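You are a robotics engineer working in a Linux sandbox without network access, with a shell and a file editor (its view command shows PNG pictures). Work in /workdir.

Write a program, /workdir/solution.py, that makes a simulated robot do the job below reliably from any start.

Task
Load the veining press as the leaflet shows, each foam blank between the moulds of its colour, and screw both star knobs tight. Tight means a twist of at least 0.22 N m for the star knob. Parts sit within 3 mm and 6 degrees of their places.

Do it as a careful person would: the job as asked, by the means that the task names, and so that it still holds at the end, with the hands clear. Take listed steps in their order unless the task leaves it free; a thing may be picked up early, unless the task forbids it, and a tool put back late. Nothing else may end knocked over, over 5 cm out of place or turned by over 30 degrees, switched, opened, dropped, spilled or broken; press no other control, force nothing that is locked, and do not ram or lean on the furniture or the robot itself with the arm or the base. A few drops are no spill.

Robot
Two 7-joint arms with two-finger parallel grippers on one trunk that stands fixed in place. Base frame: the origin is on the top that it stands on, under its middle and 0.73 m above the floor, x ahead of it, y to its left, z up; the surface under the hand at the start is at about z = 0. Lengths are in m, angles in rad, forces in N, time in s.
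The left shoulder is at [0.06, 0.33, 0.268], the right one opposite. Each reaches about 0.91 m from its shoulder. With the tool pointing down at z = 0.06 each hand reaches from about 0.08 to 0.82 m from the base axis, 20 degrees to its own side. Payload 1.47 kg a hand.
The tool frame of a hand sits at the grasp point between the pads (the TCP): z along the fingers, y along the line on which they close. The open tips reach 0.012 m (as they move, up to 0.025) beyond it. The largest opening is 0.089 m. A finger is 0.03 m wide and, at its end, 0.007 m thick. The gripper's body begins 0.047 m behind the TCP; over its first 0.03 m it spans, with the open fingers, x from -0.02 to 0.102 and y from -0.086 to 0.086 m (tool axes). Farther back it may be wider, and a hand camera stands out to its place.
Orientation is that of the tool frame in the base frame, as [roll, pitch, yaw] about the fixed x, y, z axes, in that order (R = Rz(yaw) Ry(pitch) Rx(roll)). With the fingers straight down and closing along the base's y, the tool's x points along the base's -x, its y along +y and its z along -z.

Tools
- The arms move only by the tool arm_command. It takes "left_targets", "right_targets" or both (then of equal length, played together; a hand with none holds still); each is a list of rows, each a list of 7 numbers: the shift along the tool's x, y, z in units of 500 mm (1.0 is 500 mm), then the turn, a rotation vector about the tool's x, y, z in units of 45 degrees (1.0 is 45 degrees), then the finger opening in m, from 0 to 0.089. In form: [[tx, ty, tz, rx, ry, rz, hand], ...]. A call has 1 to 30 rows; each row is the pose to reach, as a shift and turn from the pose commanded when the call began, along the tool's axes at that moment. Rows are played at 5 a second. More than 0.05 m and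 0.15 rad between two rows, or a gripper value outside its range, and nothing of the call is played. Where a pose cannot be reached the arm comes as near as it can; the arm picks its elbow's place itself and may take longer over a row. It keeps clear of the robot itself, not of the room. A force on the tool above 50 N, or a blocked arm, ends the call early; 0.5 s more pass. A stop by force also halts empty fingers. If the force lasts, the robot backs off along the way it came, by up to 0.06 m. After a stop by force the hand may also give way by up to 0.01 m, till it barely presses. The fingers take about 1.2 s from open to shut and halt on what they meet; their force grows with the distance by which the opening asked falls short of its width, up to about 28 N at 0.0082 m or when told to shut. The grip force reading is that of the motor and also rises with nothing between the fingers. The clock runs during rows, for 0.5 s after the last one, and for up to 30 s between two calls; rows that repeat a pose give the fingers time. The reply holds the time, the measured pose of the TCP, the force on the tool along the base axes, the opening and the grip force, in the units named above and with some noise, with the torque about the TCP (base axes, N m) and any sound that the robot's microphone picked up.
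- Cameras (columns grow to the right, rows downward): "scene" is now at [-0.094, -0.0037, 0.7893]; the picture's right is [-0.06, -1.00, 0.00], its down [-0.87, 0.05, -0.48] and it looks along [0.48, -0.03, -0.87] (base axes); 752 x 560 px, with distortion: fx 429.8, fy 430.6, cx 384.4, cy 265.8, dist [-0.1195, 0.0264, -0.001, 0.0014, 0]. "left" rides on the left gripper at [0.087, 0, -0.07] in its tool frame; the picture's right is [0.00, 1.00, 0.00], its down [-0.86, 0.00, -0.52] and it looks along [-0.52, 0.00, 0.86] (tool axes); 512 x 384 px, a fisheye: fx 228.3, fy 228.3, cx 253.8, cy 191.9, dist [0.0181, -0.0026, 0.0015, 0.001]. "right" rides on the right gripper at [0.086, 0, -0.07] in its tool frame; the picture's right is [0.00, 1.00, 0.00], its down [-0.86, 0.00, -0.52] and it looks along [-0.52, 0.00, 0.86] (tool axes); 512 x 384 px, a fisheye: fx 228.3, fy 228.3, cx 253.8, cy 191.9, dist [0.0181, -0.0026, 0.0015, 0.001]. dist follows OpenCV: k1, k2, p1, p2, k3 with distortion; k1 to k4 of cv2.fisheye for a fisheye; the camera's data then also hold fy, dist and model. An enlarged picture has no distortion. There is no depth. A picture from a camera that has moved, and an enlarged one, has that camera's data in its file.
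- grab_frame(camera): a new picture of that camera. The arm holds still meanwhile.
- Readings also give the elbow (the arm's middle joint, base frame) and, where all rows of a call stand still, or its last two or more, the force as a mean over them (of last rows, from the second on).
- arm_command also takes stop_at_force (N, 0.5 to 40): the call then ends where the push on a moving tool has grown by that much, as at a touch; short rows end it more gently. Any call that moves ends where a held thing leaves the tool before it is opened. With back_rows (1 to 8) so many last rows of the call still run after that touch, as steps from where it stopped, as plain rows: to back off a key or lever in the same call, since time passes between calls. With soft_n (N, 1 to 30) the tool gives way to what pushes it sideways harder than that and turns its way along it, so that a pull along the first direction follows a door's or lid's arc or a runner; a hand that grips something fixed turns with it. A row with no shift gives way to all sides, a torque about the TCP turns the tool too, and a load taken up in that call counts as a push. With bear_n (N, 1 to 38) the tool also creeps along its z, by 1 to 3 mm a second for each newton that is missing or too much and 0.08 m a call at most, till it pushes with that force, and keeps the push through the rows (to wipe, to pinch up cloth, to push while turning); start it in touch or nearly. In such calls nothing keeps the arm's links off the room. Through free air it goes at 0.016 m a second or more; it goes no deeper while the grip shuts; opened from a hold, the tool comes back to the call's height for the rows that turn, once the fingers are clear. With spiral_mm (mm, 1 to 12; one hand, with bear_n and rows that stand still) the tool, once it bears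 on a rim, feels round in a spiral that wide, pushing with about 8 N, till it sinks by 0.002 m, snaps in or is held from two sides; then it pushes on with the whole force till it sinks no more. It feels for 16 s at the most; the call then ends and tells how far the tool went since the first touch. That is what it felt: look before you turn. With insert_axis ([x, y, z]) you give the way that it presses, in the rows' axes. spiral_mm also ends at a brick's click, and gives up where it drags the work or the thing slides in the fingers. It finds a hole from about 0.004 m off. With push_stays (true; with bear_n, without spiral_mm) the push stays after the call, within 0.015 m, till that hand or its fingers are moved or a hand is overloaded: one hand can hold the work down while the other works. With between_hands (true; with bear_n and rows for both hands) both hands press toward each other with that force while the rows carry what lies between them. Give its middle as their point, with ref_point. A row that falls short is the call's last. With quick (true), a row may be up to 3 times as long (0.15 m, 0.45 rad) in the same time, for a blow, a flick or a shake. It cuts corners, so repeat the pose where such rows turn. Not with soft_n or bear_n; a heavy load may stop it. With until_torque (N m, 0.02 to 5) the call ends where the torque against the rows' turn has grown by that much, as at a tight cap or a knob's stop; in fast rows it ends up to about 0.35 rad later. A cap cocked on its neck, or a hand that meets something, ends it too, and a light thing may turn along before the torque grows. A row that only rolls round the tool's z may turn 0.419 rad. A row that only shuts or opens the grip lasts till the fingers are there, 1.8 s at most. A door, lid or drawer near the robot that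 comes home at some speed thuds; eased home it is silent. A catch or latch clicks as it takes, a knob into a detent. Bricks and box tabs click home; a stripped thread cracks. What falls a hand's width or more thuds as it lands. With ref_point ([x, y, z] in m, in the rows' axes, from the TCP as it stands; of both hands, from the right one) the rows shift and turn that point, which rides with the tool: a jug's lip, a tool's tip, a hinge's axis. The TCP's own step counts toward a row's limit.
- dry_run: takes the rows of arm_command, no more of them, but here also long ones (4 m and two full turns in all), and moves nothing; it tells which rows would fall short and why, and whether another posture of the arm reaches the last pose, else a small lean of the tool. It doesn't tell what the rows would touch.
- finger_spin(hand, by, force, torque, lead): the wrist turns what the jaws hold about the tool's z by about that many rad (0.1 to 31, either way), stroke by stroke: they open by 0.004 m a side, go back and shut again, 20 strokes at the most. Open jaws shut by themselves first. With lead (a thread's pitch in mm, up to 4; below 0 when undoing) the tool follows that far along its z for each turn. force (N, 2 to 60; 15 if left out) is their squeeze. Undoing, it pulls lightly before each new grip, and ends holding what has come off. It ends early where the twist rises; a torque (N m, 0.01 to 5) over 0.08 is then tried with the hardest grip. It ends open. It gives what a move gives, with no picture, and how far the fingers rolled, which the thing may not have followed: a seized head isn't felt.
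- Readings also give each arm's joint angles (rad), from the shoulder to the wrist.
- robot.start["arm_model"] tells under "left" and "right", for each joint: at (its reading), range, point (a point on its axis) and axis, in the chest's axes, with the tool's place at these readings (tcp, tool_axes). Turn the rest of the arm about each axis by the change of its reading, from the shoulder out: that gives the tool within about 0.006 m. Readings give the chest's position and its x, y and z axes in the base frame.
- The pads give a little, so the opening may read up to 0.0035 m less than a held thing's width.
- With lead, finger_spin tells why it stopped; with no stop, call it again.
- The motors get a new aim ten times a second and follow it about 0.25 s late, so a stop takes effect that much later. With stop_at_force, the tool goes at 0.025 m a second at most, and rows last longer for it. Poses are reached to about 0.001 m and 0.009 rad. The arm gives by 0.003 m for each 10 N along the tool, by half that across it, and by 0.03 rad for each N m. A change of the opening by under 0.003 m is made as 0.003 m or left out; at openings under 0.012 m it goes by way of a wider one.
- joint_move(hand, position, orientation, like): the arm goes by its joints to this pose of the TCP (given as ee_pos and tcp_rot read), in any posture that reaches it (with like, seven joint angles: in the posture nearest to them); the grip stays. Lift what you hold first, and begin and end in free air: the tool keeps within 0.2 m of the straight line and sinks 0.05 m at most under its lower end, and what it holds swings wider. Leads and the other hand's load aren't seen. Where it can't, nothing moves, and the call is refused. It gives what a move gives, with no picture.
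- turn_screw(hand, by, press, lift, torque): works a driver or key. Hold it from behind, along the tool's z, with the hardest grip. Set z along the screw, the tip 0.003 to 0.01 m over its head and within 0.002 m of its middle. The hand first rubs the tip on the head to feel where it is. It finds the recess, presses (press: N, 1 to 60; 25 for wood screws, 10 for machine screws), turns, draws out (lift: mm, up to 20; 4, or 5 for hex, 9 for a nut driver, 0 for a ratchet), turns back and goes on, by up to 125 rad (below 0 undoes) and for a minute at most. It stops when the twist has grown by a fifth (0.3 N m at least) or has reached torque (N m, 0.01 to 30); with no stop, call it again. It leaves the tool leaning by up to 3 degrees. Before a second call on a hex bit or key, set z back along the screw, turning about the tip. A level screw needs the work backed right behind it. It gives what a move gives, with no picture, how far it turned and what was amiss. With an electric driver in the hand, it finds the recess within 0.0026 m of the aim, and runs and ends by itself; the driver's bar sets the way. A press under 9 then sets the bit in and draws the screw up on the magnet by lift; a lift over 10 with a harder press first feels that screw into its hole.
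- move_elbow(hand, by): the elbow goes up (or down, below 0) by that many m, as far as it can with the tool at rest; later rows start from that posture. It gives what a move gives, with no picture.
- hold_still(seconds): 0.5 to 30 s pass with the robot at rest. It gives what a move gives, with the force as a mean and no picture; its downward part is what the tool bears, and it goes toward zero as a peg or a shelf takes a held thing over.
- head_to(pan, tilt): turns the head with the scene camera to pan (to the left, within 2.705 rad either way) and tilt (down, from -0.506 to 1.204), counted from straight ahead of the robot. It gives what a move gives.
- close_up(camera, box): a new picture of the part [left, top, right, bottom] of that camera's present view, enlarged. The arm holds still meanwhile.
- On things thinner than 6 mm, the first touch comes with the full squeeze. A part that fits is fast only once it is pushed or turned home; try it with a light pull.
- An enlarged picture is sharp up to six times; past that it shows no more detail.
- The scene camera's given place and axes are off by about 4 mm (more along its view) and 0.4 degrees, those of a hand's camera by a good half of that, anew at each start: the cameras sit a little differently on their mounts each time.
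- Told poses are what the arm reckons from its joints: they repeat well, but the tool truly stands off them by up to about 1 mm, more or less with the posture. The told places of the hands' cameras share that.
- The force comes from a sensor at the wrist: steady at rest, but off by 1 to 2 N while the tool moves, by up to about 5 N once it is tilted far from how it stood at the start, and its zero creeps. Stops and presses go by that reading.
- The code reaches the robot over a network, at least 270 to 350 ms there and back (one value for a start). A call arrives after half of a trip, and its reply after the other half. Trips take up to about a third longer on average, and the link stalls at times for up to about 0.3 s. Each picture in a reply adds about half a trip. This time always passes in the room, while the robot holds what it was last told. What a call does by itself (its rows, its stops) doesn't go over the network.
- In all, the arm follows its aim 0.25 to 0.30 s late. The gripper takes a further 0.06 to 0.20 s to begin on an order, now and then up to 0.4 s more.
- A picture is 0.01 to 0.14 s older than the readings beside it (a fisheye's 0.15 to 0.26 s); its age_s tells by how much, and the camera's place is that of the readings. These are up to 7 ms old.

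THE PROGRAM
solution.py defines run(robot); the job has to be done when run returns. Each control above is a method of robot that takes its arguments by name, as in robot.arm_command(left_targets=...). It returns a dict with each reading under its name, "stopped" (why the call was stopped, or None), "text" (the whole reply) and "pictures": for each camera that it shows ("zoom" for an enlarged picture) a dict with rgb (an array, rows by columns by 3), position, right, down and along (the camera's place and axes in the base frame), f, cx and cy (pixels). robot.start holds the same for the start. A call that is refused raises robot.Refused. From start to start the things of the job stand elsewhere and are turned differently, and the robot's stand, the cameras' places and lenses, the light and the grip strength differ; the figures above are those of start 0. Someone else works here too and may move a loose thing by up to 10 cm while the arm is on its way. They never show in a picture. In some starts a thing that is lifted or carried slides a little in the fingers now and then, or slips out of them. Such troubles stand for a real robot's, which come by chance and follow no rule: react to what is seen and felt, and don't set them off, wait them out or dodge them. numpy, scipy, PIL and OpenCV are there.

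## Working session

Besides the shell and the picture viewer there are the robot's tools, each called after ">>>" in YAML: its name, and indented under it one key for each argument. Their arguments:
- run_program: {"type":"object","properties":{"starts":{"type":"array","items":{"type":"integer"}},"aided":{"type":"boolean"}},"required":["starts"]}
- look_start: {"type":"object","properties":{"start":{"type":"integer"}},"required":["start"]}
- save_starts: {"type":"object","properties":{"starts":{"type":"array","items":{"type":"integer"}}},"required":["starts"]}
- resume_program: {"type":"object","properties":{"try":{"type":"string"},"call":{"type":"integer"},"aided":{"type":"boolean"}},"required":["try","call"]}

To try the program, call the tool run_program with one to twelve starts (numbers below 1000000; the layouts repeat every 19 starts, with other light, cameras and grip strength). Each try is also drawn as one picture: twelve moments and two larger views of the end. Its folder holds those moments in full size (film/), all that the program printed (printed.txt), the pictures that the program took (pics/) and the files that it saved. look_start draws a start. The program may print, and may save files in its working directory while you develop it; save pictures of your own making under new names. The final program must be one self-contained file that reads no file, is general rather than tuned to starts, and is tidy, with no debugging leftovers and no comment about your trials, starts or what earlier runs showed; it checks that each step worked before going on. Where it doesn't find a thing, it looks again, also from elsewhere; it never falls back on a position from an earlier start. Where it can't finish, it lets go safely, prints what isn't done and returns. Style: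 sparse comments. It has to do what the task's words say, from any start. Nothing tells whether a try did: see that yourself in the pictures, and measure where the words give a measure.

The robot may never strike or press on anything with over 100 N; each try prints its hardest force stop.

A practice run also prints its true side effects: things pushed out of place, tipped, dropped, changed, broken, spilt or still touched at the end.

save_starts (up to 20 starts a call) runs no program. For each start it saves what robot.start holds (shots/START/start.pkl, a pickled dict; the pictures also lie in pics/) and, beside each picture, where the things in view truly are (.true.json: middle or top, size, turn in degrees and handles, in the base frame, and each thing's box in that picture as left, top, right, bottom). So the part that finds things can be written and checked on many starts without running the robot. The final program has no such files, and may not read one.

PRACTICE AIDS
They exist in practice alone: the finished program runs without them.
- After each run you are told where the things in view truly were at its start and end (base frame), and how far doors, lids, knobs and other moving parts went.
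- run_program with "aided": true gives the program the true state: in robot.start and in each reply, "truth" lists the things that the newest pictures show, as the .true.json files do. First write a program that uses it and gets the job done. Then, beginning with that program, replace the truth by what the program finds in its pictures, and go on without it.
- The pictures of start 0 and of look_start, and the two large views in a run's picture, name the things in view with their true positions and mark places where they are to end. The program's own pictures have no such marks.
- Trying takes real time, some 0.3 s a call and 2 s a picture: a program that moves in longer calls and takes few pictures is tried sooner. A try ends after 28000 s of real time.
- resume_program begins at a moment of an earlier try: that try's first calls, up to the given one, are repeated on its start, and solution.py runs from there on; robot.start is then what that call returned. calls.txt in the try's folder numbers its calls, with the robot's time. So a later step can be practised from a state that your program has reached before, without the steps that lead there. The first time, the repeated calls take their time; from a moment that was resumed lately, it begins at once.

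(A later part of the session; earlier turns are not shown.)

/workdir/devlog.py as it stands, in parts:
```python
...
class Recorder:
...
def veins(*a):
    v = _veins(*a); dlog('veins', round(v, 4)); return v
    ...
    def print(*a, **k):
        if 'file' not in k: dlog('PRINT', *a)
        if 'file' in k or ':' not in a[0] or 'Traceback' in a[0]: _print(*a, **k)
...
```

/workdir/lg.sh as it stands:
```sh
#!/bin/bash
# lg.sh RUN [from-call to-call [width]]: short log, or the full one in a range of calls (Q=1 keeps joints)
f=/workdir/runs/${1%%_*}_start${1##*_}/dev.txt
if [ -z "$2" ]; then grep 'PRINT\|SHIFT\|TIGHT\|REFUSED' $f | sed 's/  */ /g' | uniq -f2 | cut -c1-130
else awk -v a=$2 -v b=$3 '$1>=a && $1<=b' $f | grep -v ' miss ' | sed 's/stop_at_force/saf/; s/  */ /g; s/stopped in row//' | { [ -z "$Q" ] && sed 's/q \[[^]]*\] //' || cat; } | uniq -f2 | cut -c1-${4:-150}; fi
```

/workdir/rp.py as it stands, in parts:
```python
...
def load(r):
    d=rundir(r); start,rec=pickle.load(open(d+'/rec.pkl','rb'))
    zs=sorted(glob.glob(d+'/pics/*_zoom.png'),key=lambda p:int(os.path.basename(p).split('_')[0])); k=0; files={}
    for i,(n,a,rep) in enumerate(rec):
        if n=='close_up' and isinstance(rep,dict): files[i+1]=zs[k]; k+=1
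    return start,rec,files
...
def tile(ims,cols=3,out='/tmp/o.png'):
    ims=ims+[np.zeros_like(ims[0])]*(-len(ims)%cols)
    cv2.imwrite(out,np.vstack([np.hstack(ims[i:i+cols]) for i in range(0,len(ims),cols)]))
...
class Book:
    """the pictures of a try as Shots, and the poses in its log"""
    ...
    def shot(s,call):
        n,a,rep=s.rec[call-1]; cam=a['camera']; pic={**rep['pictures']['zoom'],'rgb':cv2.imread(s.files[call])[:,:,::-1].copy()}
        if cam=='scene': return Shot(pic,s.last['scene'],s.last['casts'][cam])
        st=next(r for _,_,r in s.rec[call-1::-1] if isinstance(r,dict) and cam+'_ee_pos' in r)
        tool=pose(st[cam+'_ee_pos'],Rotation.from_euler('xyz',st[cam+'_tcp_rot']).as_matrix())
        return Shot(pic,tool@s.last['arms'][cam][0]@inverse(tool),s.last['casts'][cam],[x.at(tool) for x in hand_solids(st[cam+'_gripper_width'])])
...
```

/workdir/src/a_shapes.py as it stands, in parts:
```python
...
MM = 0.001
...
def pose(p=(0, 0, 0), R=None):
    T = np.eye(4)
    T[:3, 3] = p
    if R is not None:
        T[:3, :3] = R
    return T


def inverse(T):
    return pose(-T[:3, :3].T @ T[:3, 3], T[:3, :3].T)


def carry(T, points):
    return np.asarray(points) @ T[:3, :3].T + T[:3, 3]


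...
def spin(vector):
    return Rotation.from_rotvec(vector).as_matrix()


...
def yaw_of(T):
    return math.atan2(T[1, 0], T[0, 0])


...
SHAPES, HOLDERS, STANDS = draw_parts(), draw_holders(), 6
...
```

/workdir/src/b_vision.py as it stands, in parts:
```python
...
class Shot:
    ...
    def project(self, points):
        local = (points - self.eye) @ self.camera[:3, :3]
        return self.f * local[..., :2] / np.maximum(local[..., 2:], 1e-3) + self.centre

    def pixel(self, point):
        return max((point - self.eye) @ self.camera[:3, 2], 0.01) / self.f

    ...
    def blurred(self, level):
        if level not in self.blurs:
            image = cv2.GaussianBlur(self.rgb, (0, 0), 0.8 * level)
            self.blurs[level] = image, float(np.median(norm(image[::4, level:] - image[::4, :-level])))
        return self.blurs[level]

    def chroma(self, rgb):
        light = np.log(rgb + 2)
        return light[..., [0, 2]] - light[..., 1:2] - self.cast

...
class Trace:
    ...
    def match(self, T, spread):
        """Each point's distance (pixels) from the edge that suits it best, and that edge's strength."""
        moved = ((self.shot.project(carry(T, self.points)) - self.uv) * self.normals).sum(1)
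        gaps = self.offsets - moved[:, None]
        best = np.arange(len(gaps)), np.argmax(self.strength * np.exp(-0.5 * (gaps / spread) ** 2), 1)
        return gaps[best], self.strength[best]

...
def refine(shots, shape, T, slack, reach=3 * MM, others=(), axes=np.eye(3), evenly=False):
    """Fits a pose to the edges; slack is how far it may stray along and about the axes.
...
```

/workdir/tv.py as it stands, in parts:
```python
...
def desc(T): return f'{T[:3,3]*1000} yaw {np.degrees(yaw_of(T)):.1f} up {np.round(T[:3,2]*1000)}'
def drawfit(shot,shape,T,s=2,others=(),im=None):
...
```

>>> run_program:
  starts: [67,65,62,69,70,71,72,73,74,75,77,78]

```text
start 67: the program ran to its end; ended at 701 s after 301 calls; force stops 0; side effects: none; picture: runs/027_start67/film.png
truly, at the start (base frame, m): lower leaf mould middle [0.289, 0.455, 0.015], turned -90.0 degrees; leaf blank middle [0.289, 0.29, 0.017], turned -90.0 degrees; upper leaf mould middle [0.289, 0.37, 0.016], turned -90.0 degrees; stop sleeve middle [0.217, 0.17, 0.022], turned 55.0 degrees; thick washer middle [0.289, -0.155, 0.017], turned -90.0 degrees; lower petal mould middle [0.394, 0.472, 0.015], turned -134.0 degrees; petal blank middle [0.389, 0.29, 0.017], turned -90.0 degrees; upper petal mould middle [0.389, 0.37, 0.016], turned -90.0 degrees; stop sleeve middle [0.517, -0.173, 0.022], turned -6.0 degrees; thick washer middle [0.389, -0.155, 0.017], turned -90.0 degrees; press bar middle [0.436, 0.015, 0.018], turned 95.0 degrees; star knob middle [0.289, -0.24, 0.016], turned -90.0 degrees; star knob middle [0.389, -0.24, 0.016], turned -90.0 degrees; press leaflet middle [0.653, 0.104, 0.133], turned -90.0 degrees; press project board middle [0.374, 0.1, 0.009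], turned -90.0 degrees; press base middle [0.334, 0.1, 0.046], turned -90.0 degrees
truly, at the end (base frame, m): lower leaf mould middle [0.347, 0.141, 0.027], turned -80.0 degrees; leaf blank middle [0.346, 0.14, 0.03], turned -80.0 degrees; upper leaf mould middle [0.289, 0.37, 0.016], turned -90.0 degrees; stop sleeve middle [0.217, 0.17, 0.022], turned 55.0 degrees; thick washer middle [0.289, -0.155, 0.017], turned -90.0 degrees; lower petal mould middle [0.36, 0.069, 0.027], turned -80.0 degrees; petal blank middle [0.361, 0.069, 0.03], turned -82.0 degrees; upper petal mould middle [0.389, 0.37, 0.016], turned -90.0 degrees; stop sleeve middle [0.517, -0.173, 0.022], turned -6.0 degrees; thick washer middle [0.389, -0.155, 0.017], turned -90.0 degrees; press bar middle [0.472, -0.142, 0.012], turned -90.0 degrees; star knob middle [0.289, -0.24, 0.016], turned -90.0 degrees; star knob middle [0.389, -0.24, 0.016], turned -90.0 degrees
BLANKS IN
calls 301 time 700.8 cpu 181

start 65: the program ran to its end; ended at 1275 s after 473 calls; force stops 0; side effects: none; picture: runs/027_start65/film.png
truly, at the start (base frame, m): lower leaf mould middle [0.239, 0.455, 0.015], turned -90.0 degrees; leaf blank middle [0.239, 0.29, 0.017], turned -90.0 degrees; upper leaf mould middle [0.239, 0.37, 0.016], turned -90.0 degrees; stop sleeve middle [0.202, 0.067, 0.022], turned 49.0 degrees; thick washer middle [0.239, -0.155, 0.017], turned -90.0 degrees; lower petal mould middle [0.339, 0.455, 0.015], turned -90.0 degrees; petal blank middle [0.341, 0.287, 0.017], turned -92.0 degrees; upper petal mould middle [0.339, 0.37, 0.016], turned -90.0 degrees; stop sleeve middle [0.459, -0.182, 0.022], turned -84.0 degrees; thick washer middle [0.339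, -0.155, 0.017], turned -90.0 degrees; press bar middle [0.383, 0.209, 0.023], turned -84.0 degrees; star knob middle [0.239, -0.257, 0.016], turned -139.0 degrees; star knob middle [0.339, -0.24, 0.016], turned -90.0 degrees; press leaflet middle [0.6, 0.104, 0.133], turned -91.0 degrees; press base middle [0.284, 0.1, 0.046], turned -90.0 degrees; press project board middle [0.324, 0.1, 0.009], turned -90.0 degrees
truly, at the end (base frame, m): lower leaf mould middle [0.284, 0.137, 0.027], turned -90.0 degrees; leaf blank middle [0.285, 0.138, 0.034], turned 91.0 degrees; upper leaf mould middle [0.239, 0.37, 0.016], turned -90.0 degrees; stop sleeve middle [0.451, -0.322, 0.016], turned 157.0 degrees; thick washer middle [0.239, -0.155, 0.017], turned -90.0 degrees; lower petal mould middle [0.285, 0.062, 0.027], turned -90.0 degrees; petal blank middle [0.288, 0.094, 0.031], turned 119.0 degrees; upper petal mould middle [0.387, 0.534, 0.01], turned 59.0 degrees; stop sleeve middle [0.459, -0.182, 0.022], turned -84.0 degrees; thick washer middle [0.339, -0.155, 0.017], turned -90.0 degrees; press bar middle [0.43, 0.339, 0.012], turned 90.0 degrees; star knob middle [0.239, -0.257, 0.016], turned -139.0 degrees; star knob middle [0.339, -0.24, 0.016], turned -90.0 degrees
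Gave up placing the petal blank
calls 473 time 1274.6 cpu 445

start 62: the program ran to its end; ended at 422 s after 193 calls; force stops 0; side effects: none; picture: runs/027_start62/film.png
truly, at the start (base frame, m): lower leaf mould middle [0.239, 0.405, 0.015], turned -90.0 degrees; leaf blank middle [0.239, 0.24, 0.017], turned -90.0 degrees; upper leaf mould middle [0.239, 0.32, 0.016], turned -90.0 degrees; stop sleeve middle [0.389, -0.262, 0.022], turned -160.0 degrees; thick washer middle [0.239, -0.205, 0.017], turned -90.0 degrees; lower petal mould middle [0.339, 0.405, 0.015], turned -90.0 degrees; petal blank middle [0.339, 0.24, 0.017], turned -90.0 degrees; upper petal mould middle [0.355, 0.322, 0.016], turned 134.0 degrees; stop sleeve middle [0.197, -0.037, 0.022], turned -162.0 degrees; thick washer middle [0.339, -0.205, 0.017], turned -90.0 degrees; press bar middle [0.418, 0.013, 0.022], turned 81.0 degrees; star knob middle [0.239, -0.29, 0.016], turned -90.0 degrees; star knob middle [0.339, -0.29, 0.016], turned -90.0 degrees; press leaflet middle [0.596, 0.033, 0.133], turned -89.0 degrees; press base middle [0.284, 0.05, 0.046], turned -90.0 degrees; press project board middle [0.324, 0.05, 0.009], turned -90.0 degrees
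truly, at the end (base frame, m): lower leaf mould middle [0.284, 0.087, 0.027], turned -90.0 degrees; leaf blank middle [0.283, 0.088, 0.03], turned -90.0 degrees; upper leaf mould middle [0.239, 0.32, 0.016], turned -90.0 degrees; stop sleeve middle [0.389, -0.262, 0.022], turned -160.0 degrees; thick washer middle [0.239, -0.205, 0.017], turned -90.0 degrees; lower petal mould middle [0.283, 0.013, 0.027], turned -90.0 degrees; petal blank middle [0.285, 0.012, 0.03], turned -90.0 degrees; upper petal mould middle [0.355, 0.322, 0.016], turned 134.0 degrees; stop sleeve middle [0.197, -0.037, 0.022], turned -162.0 degrees; thick washer middle [0.339, -0.205, 0.017], turned -90.0 degrees; press bar middle [0.418, 0.013, 0.022], turned 81.0 degrees; star knob middle [0.239, -0.29, 0.016], turned -90.0 degrees; star knob middle [0.339, -0.29, 0.016], turned -90.0 degrees
BLANKS IN
calls 193 time 422.1 cpu 77

start 69: the program ran to its end; ended at 1058 s after 417 calls; force stops 0; side effects: none; picture: runs/027_start69/film.png
truly, at the start (base frame, m): lower leaf mould middle [0.225, 0.407, 0.015], turned 110.0 degrees; leaf blank middle [0.239, 0.24, 0.017], turned -90.0 degrees; upper leaf mould middle [0.239, 0.32, 0.016], turned -90.0 degrees; stop sleeve middle [0.236, -0.367, 0.016], turned -73.0 degrees; thick washer middle [0.239, -0.205, 0.017], turned -90.0 degrees; lower petal mould middle [0.339, 0.405, 0.015], turned -90.0 degrees; petal blank middle [0.339, 0.24, 0.017], turned -90.0 degrees; upper petal mould middle [0.339, 0.32, 0.016], turned -90.0 degrees; stop sleeve middle [0.189, -0.193, 0.022], turned 98.0 degrees; thick washer middle [0.339, -0.205, 0.017], turned -90.0 degrees; press bar middle [0.426, 0.366, 0.012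], turned -92.0 degrees; star knob middle [0.224, -0.295, 0.016], turned 154.0 degrees; star knob middle [0.348, -0.278, 0.016], turned -139.0 degrees; press leaflet middle [0.589, 0.05, 0.133], turned -90.0 degrees; press project board middle [0.324, 0.05, 0.009], turned -90.0 degrees; press base middle [0.284, 0.05, 0.046], turned -90.0 degrees
truly, at the end (base frame, m): lower leaf mould middle [0.283, 0.088, 0.027], turned -90.0 degrees; leaf blank middle [0.286, 0.084, 0.035], turned -97.0 degrees; upper leaf mould middle [0.239, 0.32, 0.016], turned -90.0 degrees; stop sleeve middle [0.236, -0.367, 0.016], turned -73.0 degrees; thick washer middle [0.239, -0.205, 0.017], turned -90.0 degrees; lower petal mould middle [0.285, 0.014, 0.027], turned -90.0 degrees; petal blank middle [0.283, 0.014, 0.03], turned 89.0 degrees; upper petal mould middle [0.339, 0.32, 0.016], turned -90.0 degrees; stop sleeve middle [0.189, -0.193, 0.022], turned 98.0 degrees; thick washer middle [0.339, -0.205, 0.017], turned -90.0 degrees; press bar middle [0.426, 0.366, 0.012], turned -92.0 degrees; star knob middle [0.224, -0.295, 0.016], turned 154.0 degrees; star knob middle [0.348, -0.278, 0.016], turned -139.0 degrees
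BLANKS IN
calls 417 time 1058.2 cpu 377

start 70: the program ran to its end; ended at 916 s after 289 calls; force stops 0; side effects: none; picture: runs/027_start70/film.png
truly, at the start (base frame, m): lower leaf mould middle [0.289, 0.355, 0.015], turned -90.0 degrees; leaf blank middle [0.289, 0.19, 0.017], turned -90.0 degrees; upper leaf mould middle [0.289, 0.27, 0.016], turned -90.0 degrees; stop sleeve middle [0.249, 0.097, 0.022], turned 157.0 degrees; thick washer middle [0.289, -0.255, 0.017], turned -90.0 degrees; lower petal mould middle [0.392, 0.347, 0.015], turned -146.0 degrees; petal blank middle [0.389, 0.19, 0.017], turned -90.0 degrees; upper petal mould middle [0.389, 0.27, 0.016], turned -90.0 degrees; stop sleeve middle [0.405, -0.092, 0.022], turned -153.0 degrees; thick washer middle [0.389, -0.255, 0.017], turned -90.0 degrees; press bar middle [0.479, 0.0, 0.022], turned -90.0 degrees; star knob middle [0.277, -0.349, 0.016], turned -126.0 degrees; star knob middle [0.389, -0.34, 0.016], turned -90.0 degrees; press base middle [0.334, 0.0, 0.046], turned -90.0 degrees; press project board middle [0.374, 0.0, 0.009], turned -90.0 degrees; press leaflet middle [0.653, -0.013, 0.133], turned -90.0 degrees
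truly, at the end (base frame, m): lower leaf mould middle [0.334, 0.037, 0.027], turned -90.0 degrees; leaf blank middle [0.335, 0.036, 0.03], turned -88.0 degrees; upper leaf mould middle [0.289, 0.27, 0.016], turned -90.0 degrees; stop sleeve middle [0.249, 0.097, 0.022], turned 157.0 degrees; thick washer middle [0.289, -0.255, 0.017], turned -90.0 degrees; lower petal mould middle [0.334, -0.036, 0.027], turned -90.0 degrees; petal blank middle [0.373, 0.039, 0.025], turned -108.0 degrees; upper petal mould middle [0.389, 0.275, 0.016], turned -91.0 degrees; stop sleeve middle [0.405, -0.092, 0.022], turned -153.0 degrees; thick washer middle [0.389, -0.255, 0.017], turned -90.0 degrees; press bar middle [0.469, 0.238, 0.012], turned 90.0 degrees; star knob middle [0.277, -0.349, 0.016], turned -126.0 degrees; star knob middle [0.389, -0.34, 0.016], turned -90.0 degrees
BLANKS IN
calls 289 time 916.2 cpu 486

start 71: the program ran to its end; ended at 616 s after 278 calls; force stops 0; side effects: none; picture: runs/027_start71/film.png
truly, at the start (base frame, m): lower leaf mould middle [0.289, 0.405, 0.015], turned -90.0 degrees; leaf blank middle [0.289, 0.24, 0.017], turned -90.0 degrees; upper leaf mould middle [0.289, 0.32, 0.016], turned -90.0 degrees; stop sleeve middle [0.362, -0.161, 0.022], turned 145.0 degrees; thick washer middle [0.289, -0.205, 0.017], turned -90.0 degrees; lower petal mould middle [0.389, 0.405, 0.015], turned -90.0 degrees; petal blank middle [0.389, 0.24, 0.017], turned -90.0 degrees; upper petal mould middle [0.389, 0.32, 0.016], turned -90.0 degrees; stop sleeve middle [0.509, -0.207, 0.022], turned -109.0 degrees; thick washer middle [0.389, -0.205, 0.017], turned -90.0 degrees; press bar middle [0.448, 0.039,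 0.021], turned 85.0 degrees; star knob middle [0.289, -0.29, 0.016], turned -90.0 degrees; star knob middle [0.389, -0.29, 0.016], turned -90.0 degrees; press leaflet middle [0.646, 0.033, 0.133], turned -89.0 degrees; press project board middle [0.374, 0.05, 0.009], turned -90.0 degrees; press base middle [0.334, 0.05, 0.046], turned -90.0 degrees
truly, at the end (base frame, m): lower leaf mould middle [0.335, 0.087, 0.027], turned -90.0 degrees; leaf blank middle [0.335, 0.087, 0.03], turned -89.0 degrees; upper leaf mould middle [0.289, 0.32, 0.016], turned -90.0 degrees; stop sleeve middle [0.362, -0.161, 0.022], turned 145.0 degrees; thick washer middle [0.289, -0.205, 0.017], turned -90.0 degrees; lower petal mould middle [0.334, 0.013, 0.027], turned -90.0 degrees; petal blank middle [0.335, 0.012, 0.03], turned -90.0 degrees; upper petal mould middle [0.389, 0.32, 0.016], turned -90.0 degrees; stop sleeve middle [0.509, -0.207, 0.022], turned -109.0 degrees; thick washer middle [0.389, -0.205, 0.017], turned -90.0 degrees; press bar middle [0.448, 0.039, 0.021], turned 85.0 degrees; star knob middle [0.289, -0.29, 0.016], turned -90.0 degrees; star knob middle [0.389, -0.29, 0.016], turned -90.0 degrees
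BLANKS IN
calls 278 time 615.5 cpu 133

start 72: the program ran to its end; ended at 1386 s after 450 calls; force stops 0; side effects: none; picture: runs/027_start72/film.png
truly, at the start (base frame, m): lower leaf mould middle [0.289, 0.405, 0.015], turned -90.0 degrees; leaf blank middle [0.289, 0.24, 0.017], turned -90.0 degrees; upper leaf mould middle [0.289, 0.32, 0.016], turned -90.0 degrees; stop sleeve middle [0.196, -0.232, 0.008], turned -89.0 degrees; thick washer middle [0.289, -0.205, 0.017], turned -90.0 degrees; lower petal mould middle [0.375, 0.406, 0.015], turned -172.0 degrees; petal blank middle [0.389, 0.24, 0.017], turned -90.0 degrees; upper petal mould middle [0.389, 0.32, 0.016], turned -90.0 degrees; stop sleeve middle [0.236, -0.132, 0.022], turned -137.0 degrees; thick washer middle [0.389, -0.205, 0.017], turned -90.0 degrees; press bar middle [0.486, -0.061, 0.02], turned 86.0 degrees; star knob middle [0.3, -0.265, 0.016], turned -112.0 degrees; star knob middle [0.39, -0.281, 0.016], turned -130.0 degrees; press base middle [0.334, 0.05, 0.046], turned -90.0 degrees; press project board middle [0.374, 0.05, 0.009], turned -90.0 degrees; press leaflet middle [0.647, 0.014, 0.133], turned -89.0 degrees
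truly, at the end (base frame, m): lower leaf mould middle [0.328, 0.089, 0.027], turned -88.0 degrees; leaf blank middle [0.327, 0.088, 0.03], turned -88.0 degrees; upper leaf mould middle [0.289, 0.32, 0.016], turned -90.0 degrees; stop sleeve middle [0.196, -0.232, 0.008], turned -89.0 degrees; thick washer middle [0.289, -0.205, 0.017], turned -90.0 degrees; lower petal mould middle [0.331, 0.015, 0.027], turned -88.0 degrees; petal blank middle [0.332, 0.015, 0.03], turned -83.0 degrees; upper petal mould middle [0.438, 0.385, 0.016], turned -6.0 degrees; stop sleeve middle [0.236, -0.132, 0.022], turned -137.0 degrees; thick washer middle [0.389, -0.205, 0.017], turned -90.0 degrees; press bar middle [0.469, -0.192, 0.012], turned -90.0 degrees; star knob middle [0.3, -0.265, 0.016], turned -112.0 degrees; star knob middle [0.39, -0.281, 0.016], turned -130.0 degrees
BLANKS IN
calls 450 time 1385.7 cpu 620

start 73: the program ran to its end; ended at 912 s after 330 calls; force stops 0; side effects: none; picture: runs/027_start73/film.png
truly, at the start (base frame, m): lower leaf mould middle [0.289, 0.355, 0.015], turned -90.0 degrees; leaf blank middle [0.289, 0.19, 0.017], turned -90.0 degrees; upper leaf mould middle [0.289, 0.27, 0.016], turned -90.0 degrees; stop sleeve middle [0.426, -0.008, 0.022], turned -17.0 degrees; thick washer middle [0.289, -0.255, 0.017], turned -90.0 degrees; lower petal mould middle [0.389, 0.355, 0.015], turned -90.0 degrees; petal blank middle [0.389, 0.19, 0.017], turned -90.0 degrees; upper petal mould middle [0.413, 0.263, 0.016], turned -50.0 degrees; stop sleeve middle [0.424, -0.206, 0.022], turned 141.0 degrees; thick washer middle [0.389, -0.255, 0.017], turned -90.0 degrees; press bar middle [0.479, 0.0, 0.022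], turned -90.0 degrees; star knob middle [0.289, -0.34, 0.016], turned -90.0 degrees; star knob middle [0.389, -0.34, 0.016], turned -90.0 degrees; press base middle [0.334, 0.0, 0.046], turned -90.0 degrees; press project board middle [0.374, 0.0, 0.009], turned -90.0 degrees; press leaflet middle [0.639, 0.0, 0.133], turned -90.0 degrees
truly, at the end (base frame, m): lower leaf mould middle [0.334, 0.036, 0.027], turned -90.0 degrees; leaf blank middle [0.335, 0.036, 0.03], turned -90.0 degrees; upper leaf mould middle [0.289, 0.27, 0.016], turned -90.0 degrees; stop sleeve middle [0.426, -0.008, 0.022], turned -17.0 degrees; thick washer middle [0.289, -0.255, 0.017], turned -90.0 degrees; lower petal mould middle [0.334, -0.038, 0.027], turned -90.0 degrees; petal blank middle [0.334, -0.037, 0.03], turned -90.0 degrees; upper petal mould middle [0.451, 0.361, 0.016], turned -60.0 degrees; stop sleeve middle [0.424, -0.206, 0.022], turned 141.0 degrees; thick washer middle [0.389, -0.255, 0.017], turned -90.0 degrees; press bar middle [0.479, 0.0, 0.022], turned -90.0 degrees; star knob middle [0.289, -0.34, 0.016], turned -90.0 degrees; star knob middle [0.389, -0.34, 0.016], turned -90.0 degrees
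BLANKS IN
calls 330 time 912.2 cpu 401

start 74: the program ran to its end; ended at 1741 s after 482 calls; force stops 1, the hardest at 50 N; side effects: none; picture: runs/027_start74/film.png
truly, at the start (base frame, m): lower leaf mould middle [0.289, 0.305, 0.015], turned -90.0 degrees; leaf blank middle [0.289, 0.14, 0.017], turned -90.0 degrees; upper leaf mould middle [0.289, 0.22, 0.016], turned -90.0 degrees; stop sleeve middle [0.262, -0.092, 0.022], turned -177.0 degrees; thick washer middle [0.289, -0.305, 0.017], turned -90.0 degrees; lower petal mould middle [0.399, 0.303, 0.015], turned -109.0 degrees; petal blank middle [0.389, 0.14, 0.017], turned -90.0 degrees; upper petal mould middle [0.389, 0.22, 0.016], turned -90.0 degrees; stop sleeve middle [0.469, -0.207, 0.022], turned -32.0 degrees; thick washer middle [0.389, -0.305, 0.017], turned -90.0 degrees; press bar middle [0.479, -0.05, 0.022], turned -90.0 degrees; star knob middle [0.297, -0.407, 0.016], turned -91.0 degrees; star knob middle [0.389, -0.39, 0.016], turned -90.0 degrees; press leaflet middle [0.639, -0.05, 0.133], turned -90.0 degrees; press project board middle [0.374, -0.05, 0.009], turned -90.0 degrees; press base middle [0.334, -0.05, 0.046], turned -90.0 degrees
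truly, at the end (base frame, m): lower leaf mould middle [0.334, -0.013, 0.027], turned -90.0 degrees; leaf blank middle [0.336, -0.014, 0.035], turned -91.0 degrees; upper leaf mould middle [0.289, 0.22, 0.016], turned -90.0 degrees; stop sleeve middle [0.262, -0.092, 0.022], turned -177.0 degrees; thick washer middle [0.289, -0.305, 0.017], turned -90.0 degrees; lower petal mould middle [0.333, -0.088, 0.027], turned -90.0 degrees; petal blank middle [0.339, -0.052, 0.028], turned -114.0 degrees; upper petal mould middle [0.389, 0.22, 0.016], turned -90.0 degrees; stop sleeve middle [0.469, -0.207, 0.022], turned -32.0 degrees; thick washer middle [0.389, -0.305, 0.017], turned -90.0 degrees; press bar middle [0.479, -0.05, 0.022], turned -90.0 degrees; star knob middle [0.297, -0.407, 0.016], turned -91.0 degrees; star knob middle [0.389, -0.39, 0.016], turned -90.0 degrees
Gave up placing the petal blank
calls 482 time 1741.1 cpu 906

start 75: the program ran to its end; ended at 684 s after 350 calls; force stops 0; side effects: none; picture: runs/027_start75/film.png
truly, at the start (base frame, m): lower leaf mould middle [0.289, 0.355, 0.015], turned -90.0 degrees; leaf blank middle [0.289, 0.19, 0.017], turned -90.0 degrees; upper leaf mould middle [0.289, 0.27, 0.016], turned -90.0 degrees; stop sleeve middle [0.445, -0.179, 0.022], turned 167.0 degrees; thick washer middle [0.289, -0.255, 0.017], turned -90.0 degrees; lower petal mould middle [0.389, 0.355, 0.015], turned -90.0 degrees; petal blank middle [0.389, 0.19, 0.017], turned -90.0 degrees; upper petal mould middle [0.389, 0.27, 0.016], turned -90.0 degrees; stop sleeve middle [0.491, -0.181, 0.022], turned 55.0 degrees; thick washer middle [0.389, -0.255, 0.017], turned -90.0 degrees; press bar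 middle [0.463, 0.29, 0.012], turned -92.0 degrees; star knob middle [0.274, -0.33, 0.016], turned -124.0 degrees; star knob middle [0.389, -0.34, 0.016], turned -90.0 degrees; press base middle [0.334, 0.0, 0.046], turned -90.0 degrees; press project board middle [0.374, 0.0, 0.009], turned -90.0 degrees; press leaflet middle [0.644, 0.063, 0.133], turned -89.0 degrees
truly, at the end (base frame, m): lower leaf mould middle [0.334, 0.037, 0.027], turned -90.0 degrees; leaf blank middle [0.334, 0.037, 0.03], turned 91.0 degrees; upper leaf mould middle [0.289, 0.27, 0.016], turned -90.0 degrees; stop sleeve middle [0.445, -0.179, 0.022], turned 167.0 degrees; thick washer middle [0.289, -0.255, 0.017], turned -90.0 degrees; lower petal mould middle [0.334, -0.037, 0.027], turned -90.0 degrees; petal blank middle [0.334, -0.036, 0.03], turned -90.0 degrees; upper petal mould middle [0.389, 0.27, 0.016], turned -90.0 degrees; stop sleeve middle [0.491, -0.181, 0.022], turned 55.0 degrees; thick washer middle [0.389, -0.255, 0.017], turned -90.0 degrees; press bar middle [0.463, 0.29, 0.012], turned -92.0 degrees; star knob middle [0.274, -0.33, 0.016], turned -124.0 degrees; star knob middle [0.389, -0.34, 0.016], turned -90.0 degrees
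BLANKS IN
calls 350 time 683.4 cpu 80

start 77: the program ran to its end; ended at 1045 s after 492 calls; force stops 1, the hardest at 50 N; side effects: none; picture: runs/027_start77/film.png
truly, at the start (base frame, m): lower leaf mould middle [0.289, 0.355, 0.015], turned -90.0 degrees; leaf blank middle [0.289, 0.19, 0.017], turned -90.0 degrees; upper leaf mould middle [0.275, 0.281, 0.016], turned -13.0 degrees; stop sleeve middle [0.248, -0.288, 0.022], turned -133.0 degrees; thick washer middle [0.289, -0.255, 0.017], turned -90.0 degrees; lower petal mould middle [0.389, 0.355, 0.015], turned -90.0 degrees; petal blank middle [0.389, 0.19, 0.017], turned -90.0 degrees; upper petal mould middle [0.389, 0.27, 0.016], turned -90.0 degrees; stop sleeve middle [0.472, -0.138, 0.022], turned 176.0 degrees; thick washer middle [0.389, -0.255, 0.017], turned -90.0 degrees; press bar middle [0.479, 0.0, 0.022], turned -90.0 degrees; star knob middle [0.289, -0.34, 0.016], turned -90.0 degrees; star knob middle [0.389, -0.34, 0.016], turned -90.0 degrees; press base middle [0.334, 0.0, 0.046], turned -90.0 degrees; press project board middle [0.374, 0.0, 0.009], turned -90.0 degrees; press leaflet middle [0.639, 0.0, 0.133], turned -90.0 degrees
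truly, at the end (base frame, m): lower leaf mould middle [0.265, 0.028, 0.024], turned -89.0 degrees; leaf blank middle [0.313, 0.037, 0.019], turned 84.0 degrees; upper leaf mould middle [0.275, 0.281, 0.016], turned -13.0 degrees; stop sleeve middle [0.248, -0.288, 0.022], turned -133.0 degrees; thick washer middle [0.289, -0.255, 0.017], turned -90.0 degrees; lower petal mould middle [0.322, -0.038, 0.027], turned -89.0 degrees; petal blank middle [0.323, -0.039, 0.03], turned 91.0 degrees; upper petal mould middle [0.389, 0.27, 0.016], turned -90.0 degrees; stop sleeve middle [0.472, -0.138, 0.022], turned 176.0 degrees; thick washer middle [0.389, -0.255, 0.017], turned -90.0 degrees; press bar middle [0.479, 0.0, 0.022], turned -90.0 degrees; star knob middle [0.289, -0.34, 0.016], turned -90.0 degrees; star knob middle [0.389, -0.34, 0.016], turned -90.0 degrees
BLANKS IN
calls 492 time 1044.8 cpu 191

start 78: the program ran to its end; ended at 419 s after 208 calls; force stops 0; side effects: none; picture: runs/027_start78/film.png
truly, at the start (base frame, m): lower leaf mould middle [0.246, 0.319, 0.015], turned -104.0 degrees; leaf blank middle [0.239, 0.14, 0.017], turned -90.0 degrees; upper leaf mould middle [0.239, 0.22, 0.016], turned -90.0 degrees; stop sleeve middle [0.211, -0.467, 0.016], turned 100.0 degrees; thick washer middle [0.239, -0.305, 0.017], turned -90.0 degrees; lower petal mould middle [0.349, 0.314, 0.015], turned -132.0 degrees; petal blank middle [0.339, 0.14, 0.017], turned -90.0 degrees; upper petal mould middle [0.339, 0.22, 0.016], turned -90.0 degrees; stop sleeve middle [0.185, -0.341, 0.022], turned -150.0 degrees; thick washer middle [0.339, -0.305, 0.017], turned -90.0 degrees; press bar middle [0.413, -0.229,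 0.017], turned -104.0 degrees; star knob middle [0.239, -0.39, 0.016], turned -90.0 degrees; star knob middle [0.332, -0.397, 0.016], turned 169.0 degrees; press leaflet middle [0.592, -0.089, 0.133], turned -90.0 degrees; press project board middle [0.324, -0.05, 0.009], turned -90.0 degrees; press base middle [0.284, -0.05, 0.046], turned -90.0 degrees
truly, at the end (base frame, m): lower leaf mould middle [0.285, -0.013, 0.027], turned -90.0 degrees; leaf blank middle [0.28, 0.027, 0.019], turned -108.0 degrees; upper leaf mould middle [0.239, 0.22, 0.016], turned -90.0 degrees; stop sleeve middle [0.211, -0.467, 0.016], turned 100.0 degrees; thick washer middle [0.239, -0.305, 0.017], turned -90.0 degrees; lower petal mould middle [0.284, -0.088, 0.027], turned -90.0 degrees; petal blank middle [0.339, 0.14, 0.017], turned -90.0 degrees; upper petal mould middle [0.339, 0.22, 0.016], turned -90.0 degrees; stop sleeve middle [0.185, -0.341, 0.022], turned -150.0 degrees; thick washer middle [0.339, -0.305, 0.017], turned -90.0 degrees; press bar middle [0.413, -0.229, 0.017], turned -104.0 degrees; star knob middle [0.239, -0.39, 0.016], turned -90.0 degrees; star knob middle [0.332, -0.397, 0.016], turned 170.0 degrees
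Gave up placing the leaf blank
calls 208 time 418.9 cpu 130
```

```bash
cd /workdir && for s in 70 78; do echo == $s; ./lg.sh 027_$s | grep -v 'slipped out' | cut -c1-100 | sed 's/PRINT placing the [a-z]* blank/P/'; done; python - <<'E'
from rp import *
for d in sorted(glob.glob('runs/027*')):
    S=pickle.load(open(d+'/states.pkl','rb')); s=S[min(S)]
    E=inverse(s['base'][1])@s['board'][1]
    print(d[14:],f'{E[0,3]*1000-40:.1f},{E[1,3]*1000:.1f},{yaw_of(E)*400:.1f}',end=' | ')
E
```

```text
== 70
 85 156.8 SHIFT DROP leaf blank 0.88 [-11. 55. 134.]
 100 178.8 SHIFT DROP leaf blank 0.84 [ -2. 36. 136.]
 119 227.4 SHIFT nudge leaf blank True
 131 246.8 SHIFT DROP petal blank 0.71 [ 31. 33. 134.]
 144 281.0 P: the petal blank is not where it was
 176 414.6 SHIFT petal blank False
 198 455.1 P: the petal blank is not where it was
 243 650.2 SHIFT bar True
 258 748.2 P: the petal blank is not where it was
 289 916.2 PRINT Not done: placing the upper leaf mould, placing the upper petal mould, placing the 
== 78
 91 174.7 SHIFT DROP leaf blank 0.7 [-19. 81. 135.]
 111 219.2 P: the fingers missed the leaf blank
 117 227.9 P: the leaf blank cannot be taken as planned
 117 227.9 SHIFT leaf blank False
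 117 227.9 SHIFT drag leaf blank False
 117 227.9 P: the leaf blank cannot be taken
 132 264.9 SHIFT leaf blank False
 132 264.9 SHIFT drag leaf blank False
 132 264.9 P: the leaf blank cannot be taken
 137 275.0 SHIFT leaf blank False
 137 275.0 SHIFT drag leaf blank False
 137 275.0 P: the leaf blank cannot be taken
 142 282.9 SHIFT leaf blank False
 142 282.9 SHIFT drag leaf blank False
 142 282.9 P: the leaf blank cannot be taken
 147 290.6 SHIFT leaf blank False
 147 290.6 SHIFT drag leaf blank False
 147 290.6 P: the leaf blank cannot be taken
 152 298.3 SHIFT leaf blank False
 152 298.3 SHIFT drag leaf blank False
 152 298.3 P: the leaf blank cannot be taken
 167 336.7 SHIFT leaf blank False
 167 336.7 SHIFT drag leaf blank False
 167 336.7 P: the leaf blank cannot be taken
 172 345.2 SHIFT leaf blank False
 172 345.2 SHIFT drag leaf blank False
 172 345.2 P: the leaf blank cannot be taken
 177 351.6 SHIFT leaf blank False
 177 351.6 SHIFT drag leaf blank False
 177 351.6 P: the leaf blank cannot be taken
 182 358.8 SHIFT leaf blank False
 182 358.8 SHIFT drag leaf blank False
 182 358.8 P: the leaf blank cannot be taken
 187 366.4 SHIFT leaf blank False
 187 366.4 SHIFT drag leaf blank False
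 187 366.4 P: the leaf blank cannot be taken
 202 404.8 SHIFT leaf blank False
 202 404.8 SHIFT drag leaf blank False
 202 404.8 P: the leaf blank cannot be taken
 207 414.1 PRINT Gave up placing the leaf blank
 208 418.9 PRINT Not done: placing the leaf blank, placing the petal blank, placing the upper leaf m
62 0.0,-3.1,2.9 | 65 0.3,-0.9,-0.5 | 67 -0.3,-1.6,-1.7 | 69 1.5,-2.3,2.9 | 70 0.1,-2.3,0.6 | 71 0.2,-4.3,-0.4 | 72 -0.4,-5.1,2.3 | 73 -0.3,-0.4,-0.2 | 74 -1.6,-1.0,0.6 | 75 1.0,-4.1,2.5 | 77 -0.7,-3.1,-1.5 | 78 0.0,-3.4,0.7 | 
```

```bash
cd /workdir && cat > t.py <<'E'
from rp import *
ims=[]
for r in ('027_72','027_71'):
    b=Book(r); s0=b.states[min(b.states)]; T=s0['base'][1]@pose((0.04,0,-0.006))
    cs=[c for c in sorted(b.files) if b.rec[c-1][1]['camera']!='scene'][:2]
    for c in cs:
        s=b.shot(c); ims.append(cv2.resize(drawfit(s,SHAPES['board'],T,2),(500,500),interpolation=cv2.INTER_AREA))
        F,f,sh=refine([s],SHAPES['board'],T,[0.02, 0.02, 1e-4, 1e-4, 1e-4, 0.03],0.008); print(r,c,s.eye,desc(inverse(T)@F),f,sh)
tile(ims,2)
E
export OMP_NUM_THREADS=1 OPENBLAS_NUM_THREADS=1; python t.py
```

```text
027_72 7 [0.45 0.55 0.37] [-1.21 -1.45 -0.01] yaw 0.2 up [  -0.    0. 1000.] 0.9958356236915827 0.5533333333333333
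027_72 8 [ 0.45 -0.35  0.37] [ 1.99 -5.24 -0.03] yaw -0.1 up [  -0.   -0. 1000.] 0.9558620810681266 0.49324324324324326
027_71 8 [0.45 0.55 0.37] [ 0.39 -1.36 -0.03] yaw 0.0 up [  -0.    0. 1000.] 0.9894105729430894 0.6133333333333333
027_71 9 [ 0.45 -0.34  0.37] [ 1.04 -4.58 -0.03] yaw -0.3 up [  -0.   -0. 1000.] 0.9819520410644034 0.5
```

View /tmp/o.png

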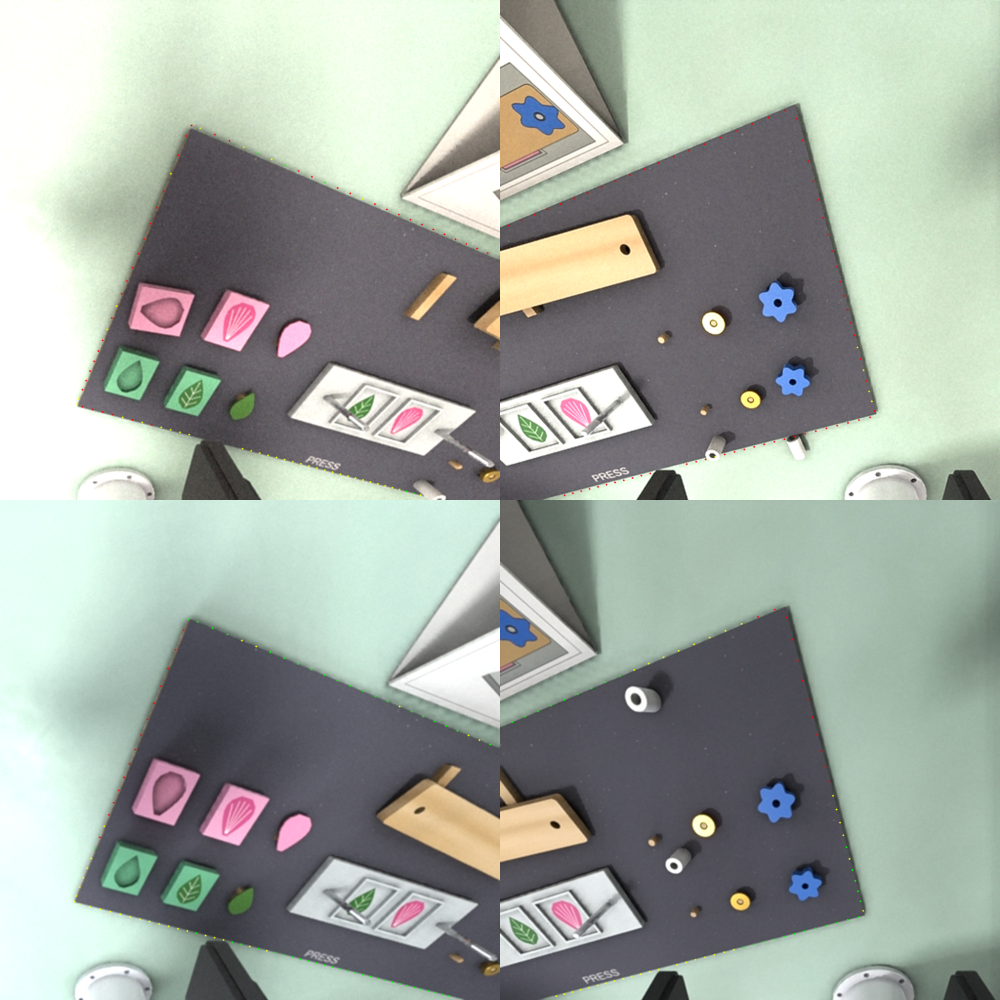

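```bash
cd /workdir && grep -B4 'SEAT [a-z]* blank' runs/027_start70/dev.txt | grep 'SEAT\|veins' | sed 's/  */ /g' | tail -12; for s in 65 69 74 77; do echo == $s; grep 'SEAT [a-z]* blank \[' runs/027_start$s/dev.txt | sed 's/  */ /g'; done; grep -h 'SEAT [a-z]* blank' -B3 runs/02[67]*/dev.txt | grep 'veins\|SEAT' | awk '/veins/{v=$4} /SEAT/{if ($6!="None") printf "%s ", v}'
```

```text
 122 229.1 veins -0.0024
 122 229.1 SEAT leaf blank [ 0.8 -0.37 0.34] r[ 3.05 -3.72 36.3 ]
 157 309.2 veins 0.0567
 157 309.2 SEAT petal blank None
 225 611.5 veins 0.0585
 225 611.5 SEAT petal blank None
 228 615.4 veins 0.058
 228 615.4 SEAT petal blank None
 285 907.4 veins 0.0591
 285 907.4 SEAT petal blank None
 288 910.8 veins 0.0163
 288 910.8 SEAT petal blank [0.45 0.03 1.6 ] r[ -6.42 -0.54 -14.62]
== 65
 154 323.6 SEAT leaf blank [1.33 0.79 0.88] r[ 6.78 -2.18 -12.89]
== 69
 268 740.9 SEAT leaf blank [ 1.15 -1.63 -1.87] r[ 0.71 -2.71 -18.28]
 416 1052.9 SEAT petal blank [-0.62 0.29 -1.25] r[ 0.71 10.73 -20.12]
== 74
 149 346.8 SEAT leaf blank [ 1.29 -0.68 -1.11] r[-6.77 -2.34 63.6 ]
== 77
 313 665.5 SEAT leaf blank [-0.57 0.92 0.62] r[ 6.12 3.77 -58.07]
 491 1040.8 SEAT petal blank [ 0.27 -0.79 -0.87] r[ 2.02 -0.6 3.06]
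-0.0023 -0.0018 -0.0016 -0.001 -0.0002 0.0012 -0.0001 0.0005 0.0006 0.0 -0.0003 0.0011 -0.0015 0.0015 0.0002 0.0024 0.0159 -0.0015 0.0008 0.002 0.0032 -0.0013 -0.001 -0.0013 -0.0009 -0.0013 0.0001 0.001 -0.0024 0.0163 0.0005 0.0001 -0.0024 -0.0006 -0.0013 -0.0009 -0.0005 0.0004 0.0003 0.0002 -0.0 -0.0006 0.0044 -0.0019 0.0008 -0.0019 -0.0006 -0.0075 0.0013 
```

```bash
cd /workdir && cat > t.py <<'E'
from rp import *
import re
rows=[];ims=[]
for d in sorted(glob.glob('runs/02[67]*')+glob.glob('runs/019*')):
    r=d[5:8]+'_'+d[14:]; b=Book(r); base=None
    for l in b.lines:
        m=re.match(r' *(\d+) +[\d.]+ base \[([^]]*)\] r\[([^]]*)\]',l)
        if m: base=pose(np.array(m[2].split(),float)*MM,spin(np.array(m[3].split(),float)*MM))
        m=re.match(r' *(\d+) +[\d.]+ SEAT petal blank (.)',l)
        if m and int(m[1]) in b.files:
            s=b.shot(int(m[1])); want=base@pose((0,-0.037,0.023)); sh=SHAPES['petal blank']
            v=veins(s,carry(want,sh.core*(1,1,0)))
            def col(P):
                uv=s.project(P).round().astype(int).clip(0,s.size-1); return np.median(s.chroma(s.blurred(3)[0][uv[:,1],uv[:,0]]),0)
            a=col(carry(want,sh.paints[0][1])); t=col(carry(base@pose((0,-0.037,0.012)),SHAPES['lower petal mould'].paints[0][1]))
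            rows.append((m[2],v,*(a-t),r,int(m[1]),s.pixel(want[:3,3])*1000))
            if 0.008<v<0.045:
                u=s.project(want[:3,3]).astype(int); h=int(0.034/s.pixel(want[:3,3])); im=cv2.copyMakeBorder(cv2.imread(b.files[int(m[1])]),h,h,h,h,0)[u[1]:u[1]+2*h,u[0]:u[0]+2*h]
                im=cv2.resize(im,(330,330)); cv2.putText(im,f'{r} {m[1]} {v:.3f}',(4,18),0,0.6,(0,255,255),2); ims.append(im)
for k in '[N':
    print(k,' | '.join(f'{v*1000:.0f} {a*100:.0f},{c*100:.0f}' for kk,v,a,c,r,n,px in sorted(rows) if kk==k))
tile(ims[:9],3)
E
export OMP_NUM_THREADS=1 OPENBLAS_NUM_THREADS=1; python t.py
```

```text
[ -3 16,10 | -2 14,6 | -2 14,7 | -1 14,6 | -1 14,7 | -1 14,7 | -1 13,10 | -1 16,5 | -1 15,6 | -1 14,7 | -1 15,6 | -1 15,7 | -1 14,5 | -1 15,6 | -0 14,7 | -0 11,6 | -0 15,6 | -0 15,6 | -0 15,6 | 0 16,6 | 0 13,7 | 0 15,6 | 0 14,6 | 0 15,6 | 0 15,6 | 0 14,6 | 0 15,6 | 0 14,7 | 1 15,6 | 1 15,6 | 1 15,7 | 1 14,5 | 1 14,6 | 2 15,7 | 2 16,6 | 16 14,9 | 19 1,1
N -55 11,6 | -43 13,6 | -42 13,6 | -35 13,6 | -22 13,6 | -20 13,6 | -9 5,3 | -8 12,5 | -6 8,2 | -6 12,5 | -5 12,5 | -2 12,5 | -0 9,7 | 10 5,0 | 11 10,4 | 44 2,-0 | 46 2,-0 | 47 2,0 | 49 6,1 | 50 2,-0 | 54 1,1 | 56 2,0 | 56 2,1 | 59 1,1 | 60 1,1 | 61 3,1 | 61 2,-0 | 61 1,0 | 65 1,0 | 65 2,0 | 69 2,0 | 69 2,0 | 71 3,0 | 71 3,1 | 75 -0,8 | 87 2,1 | 102 1,0 | 105 1,1 | 106 3,1 | 110 2,0 | 116 1,1 | 118 2,0 | 128 1,-0 | 131 2,1
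```

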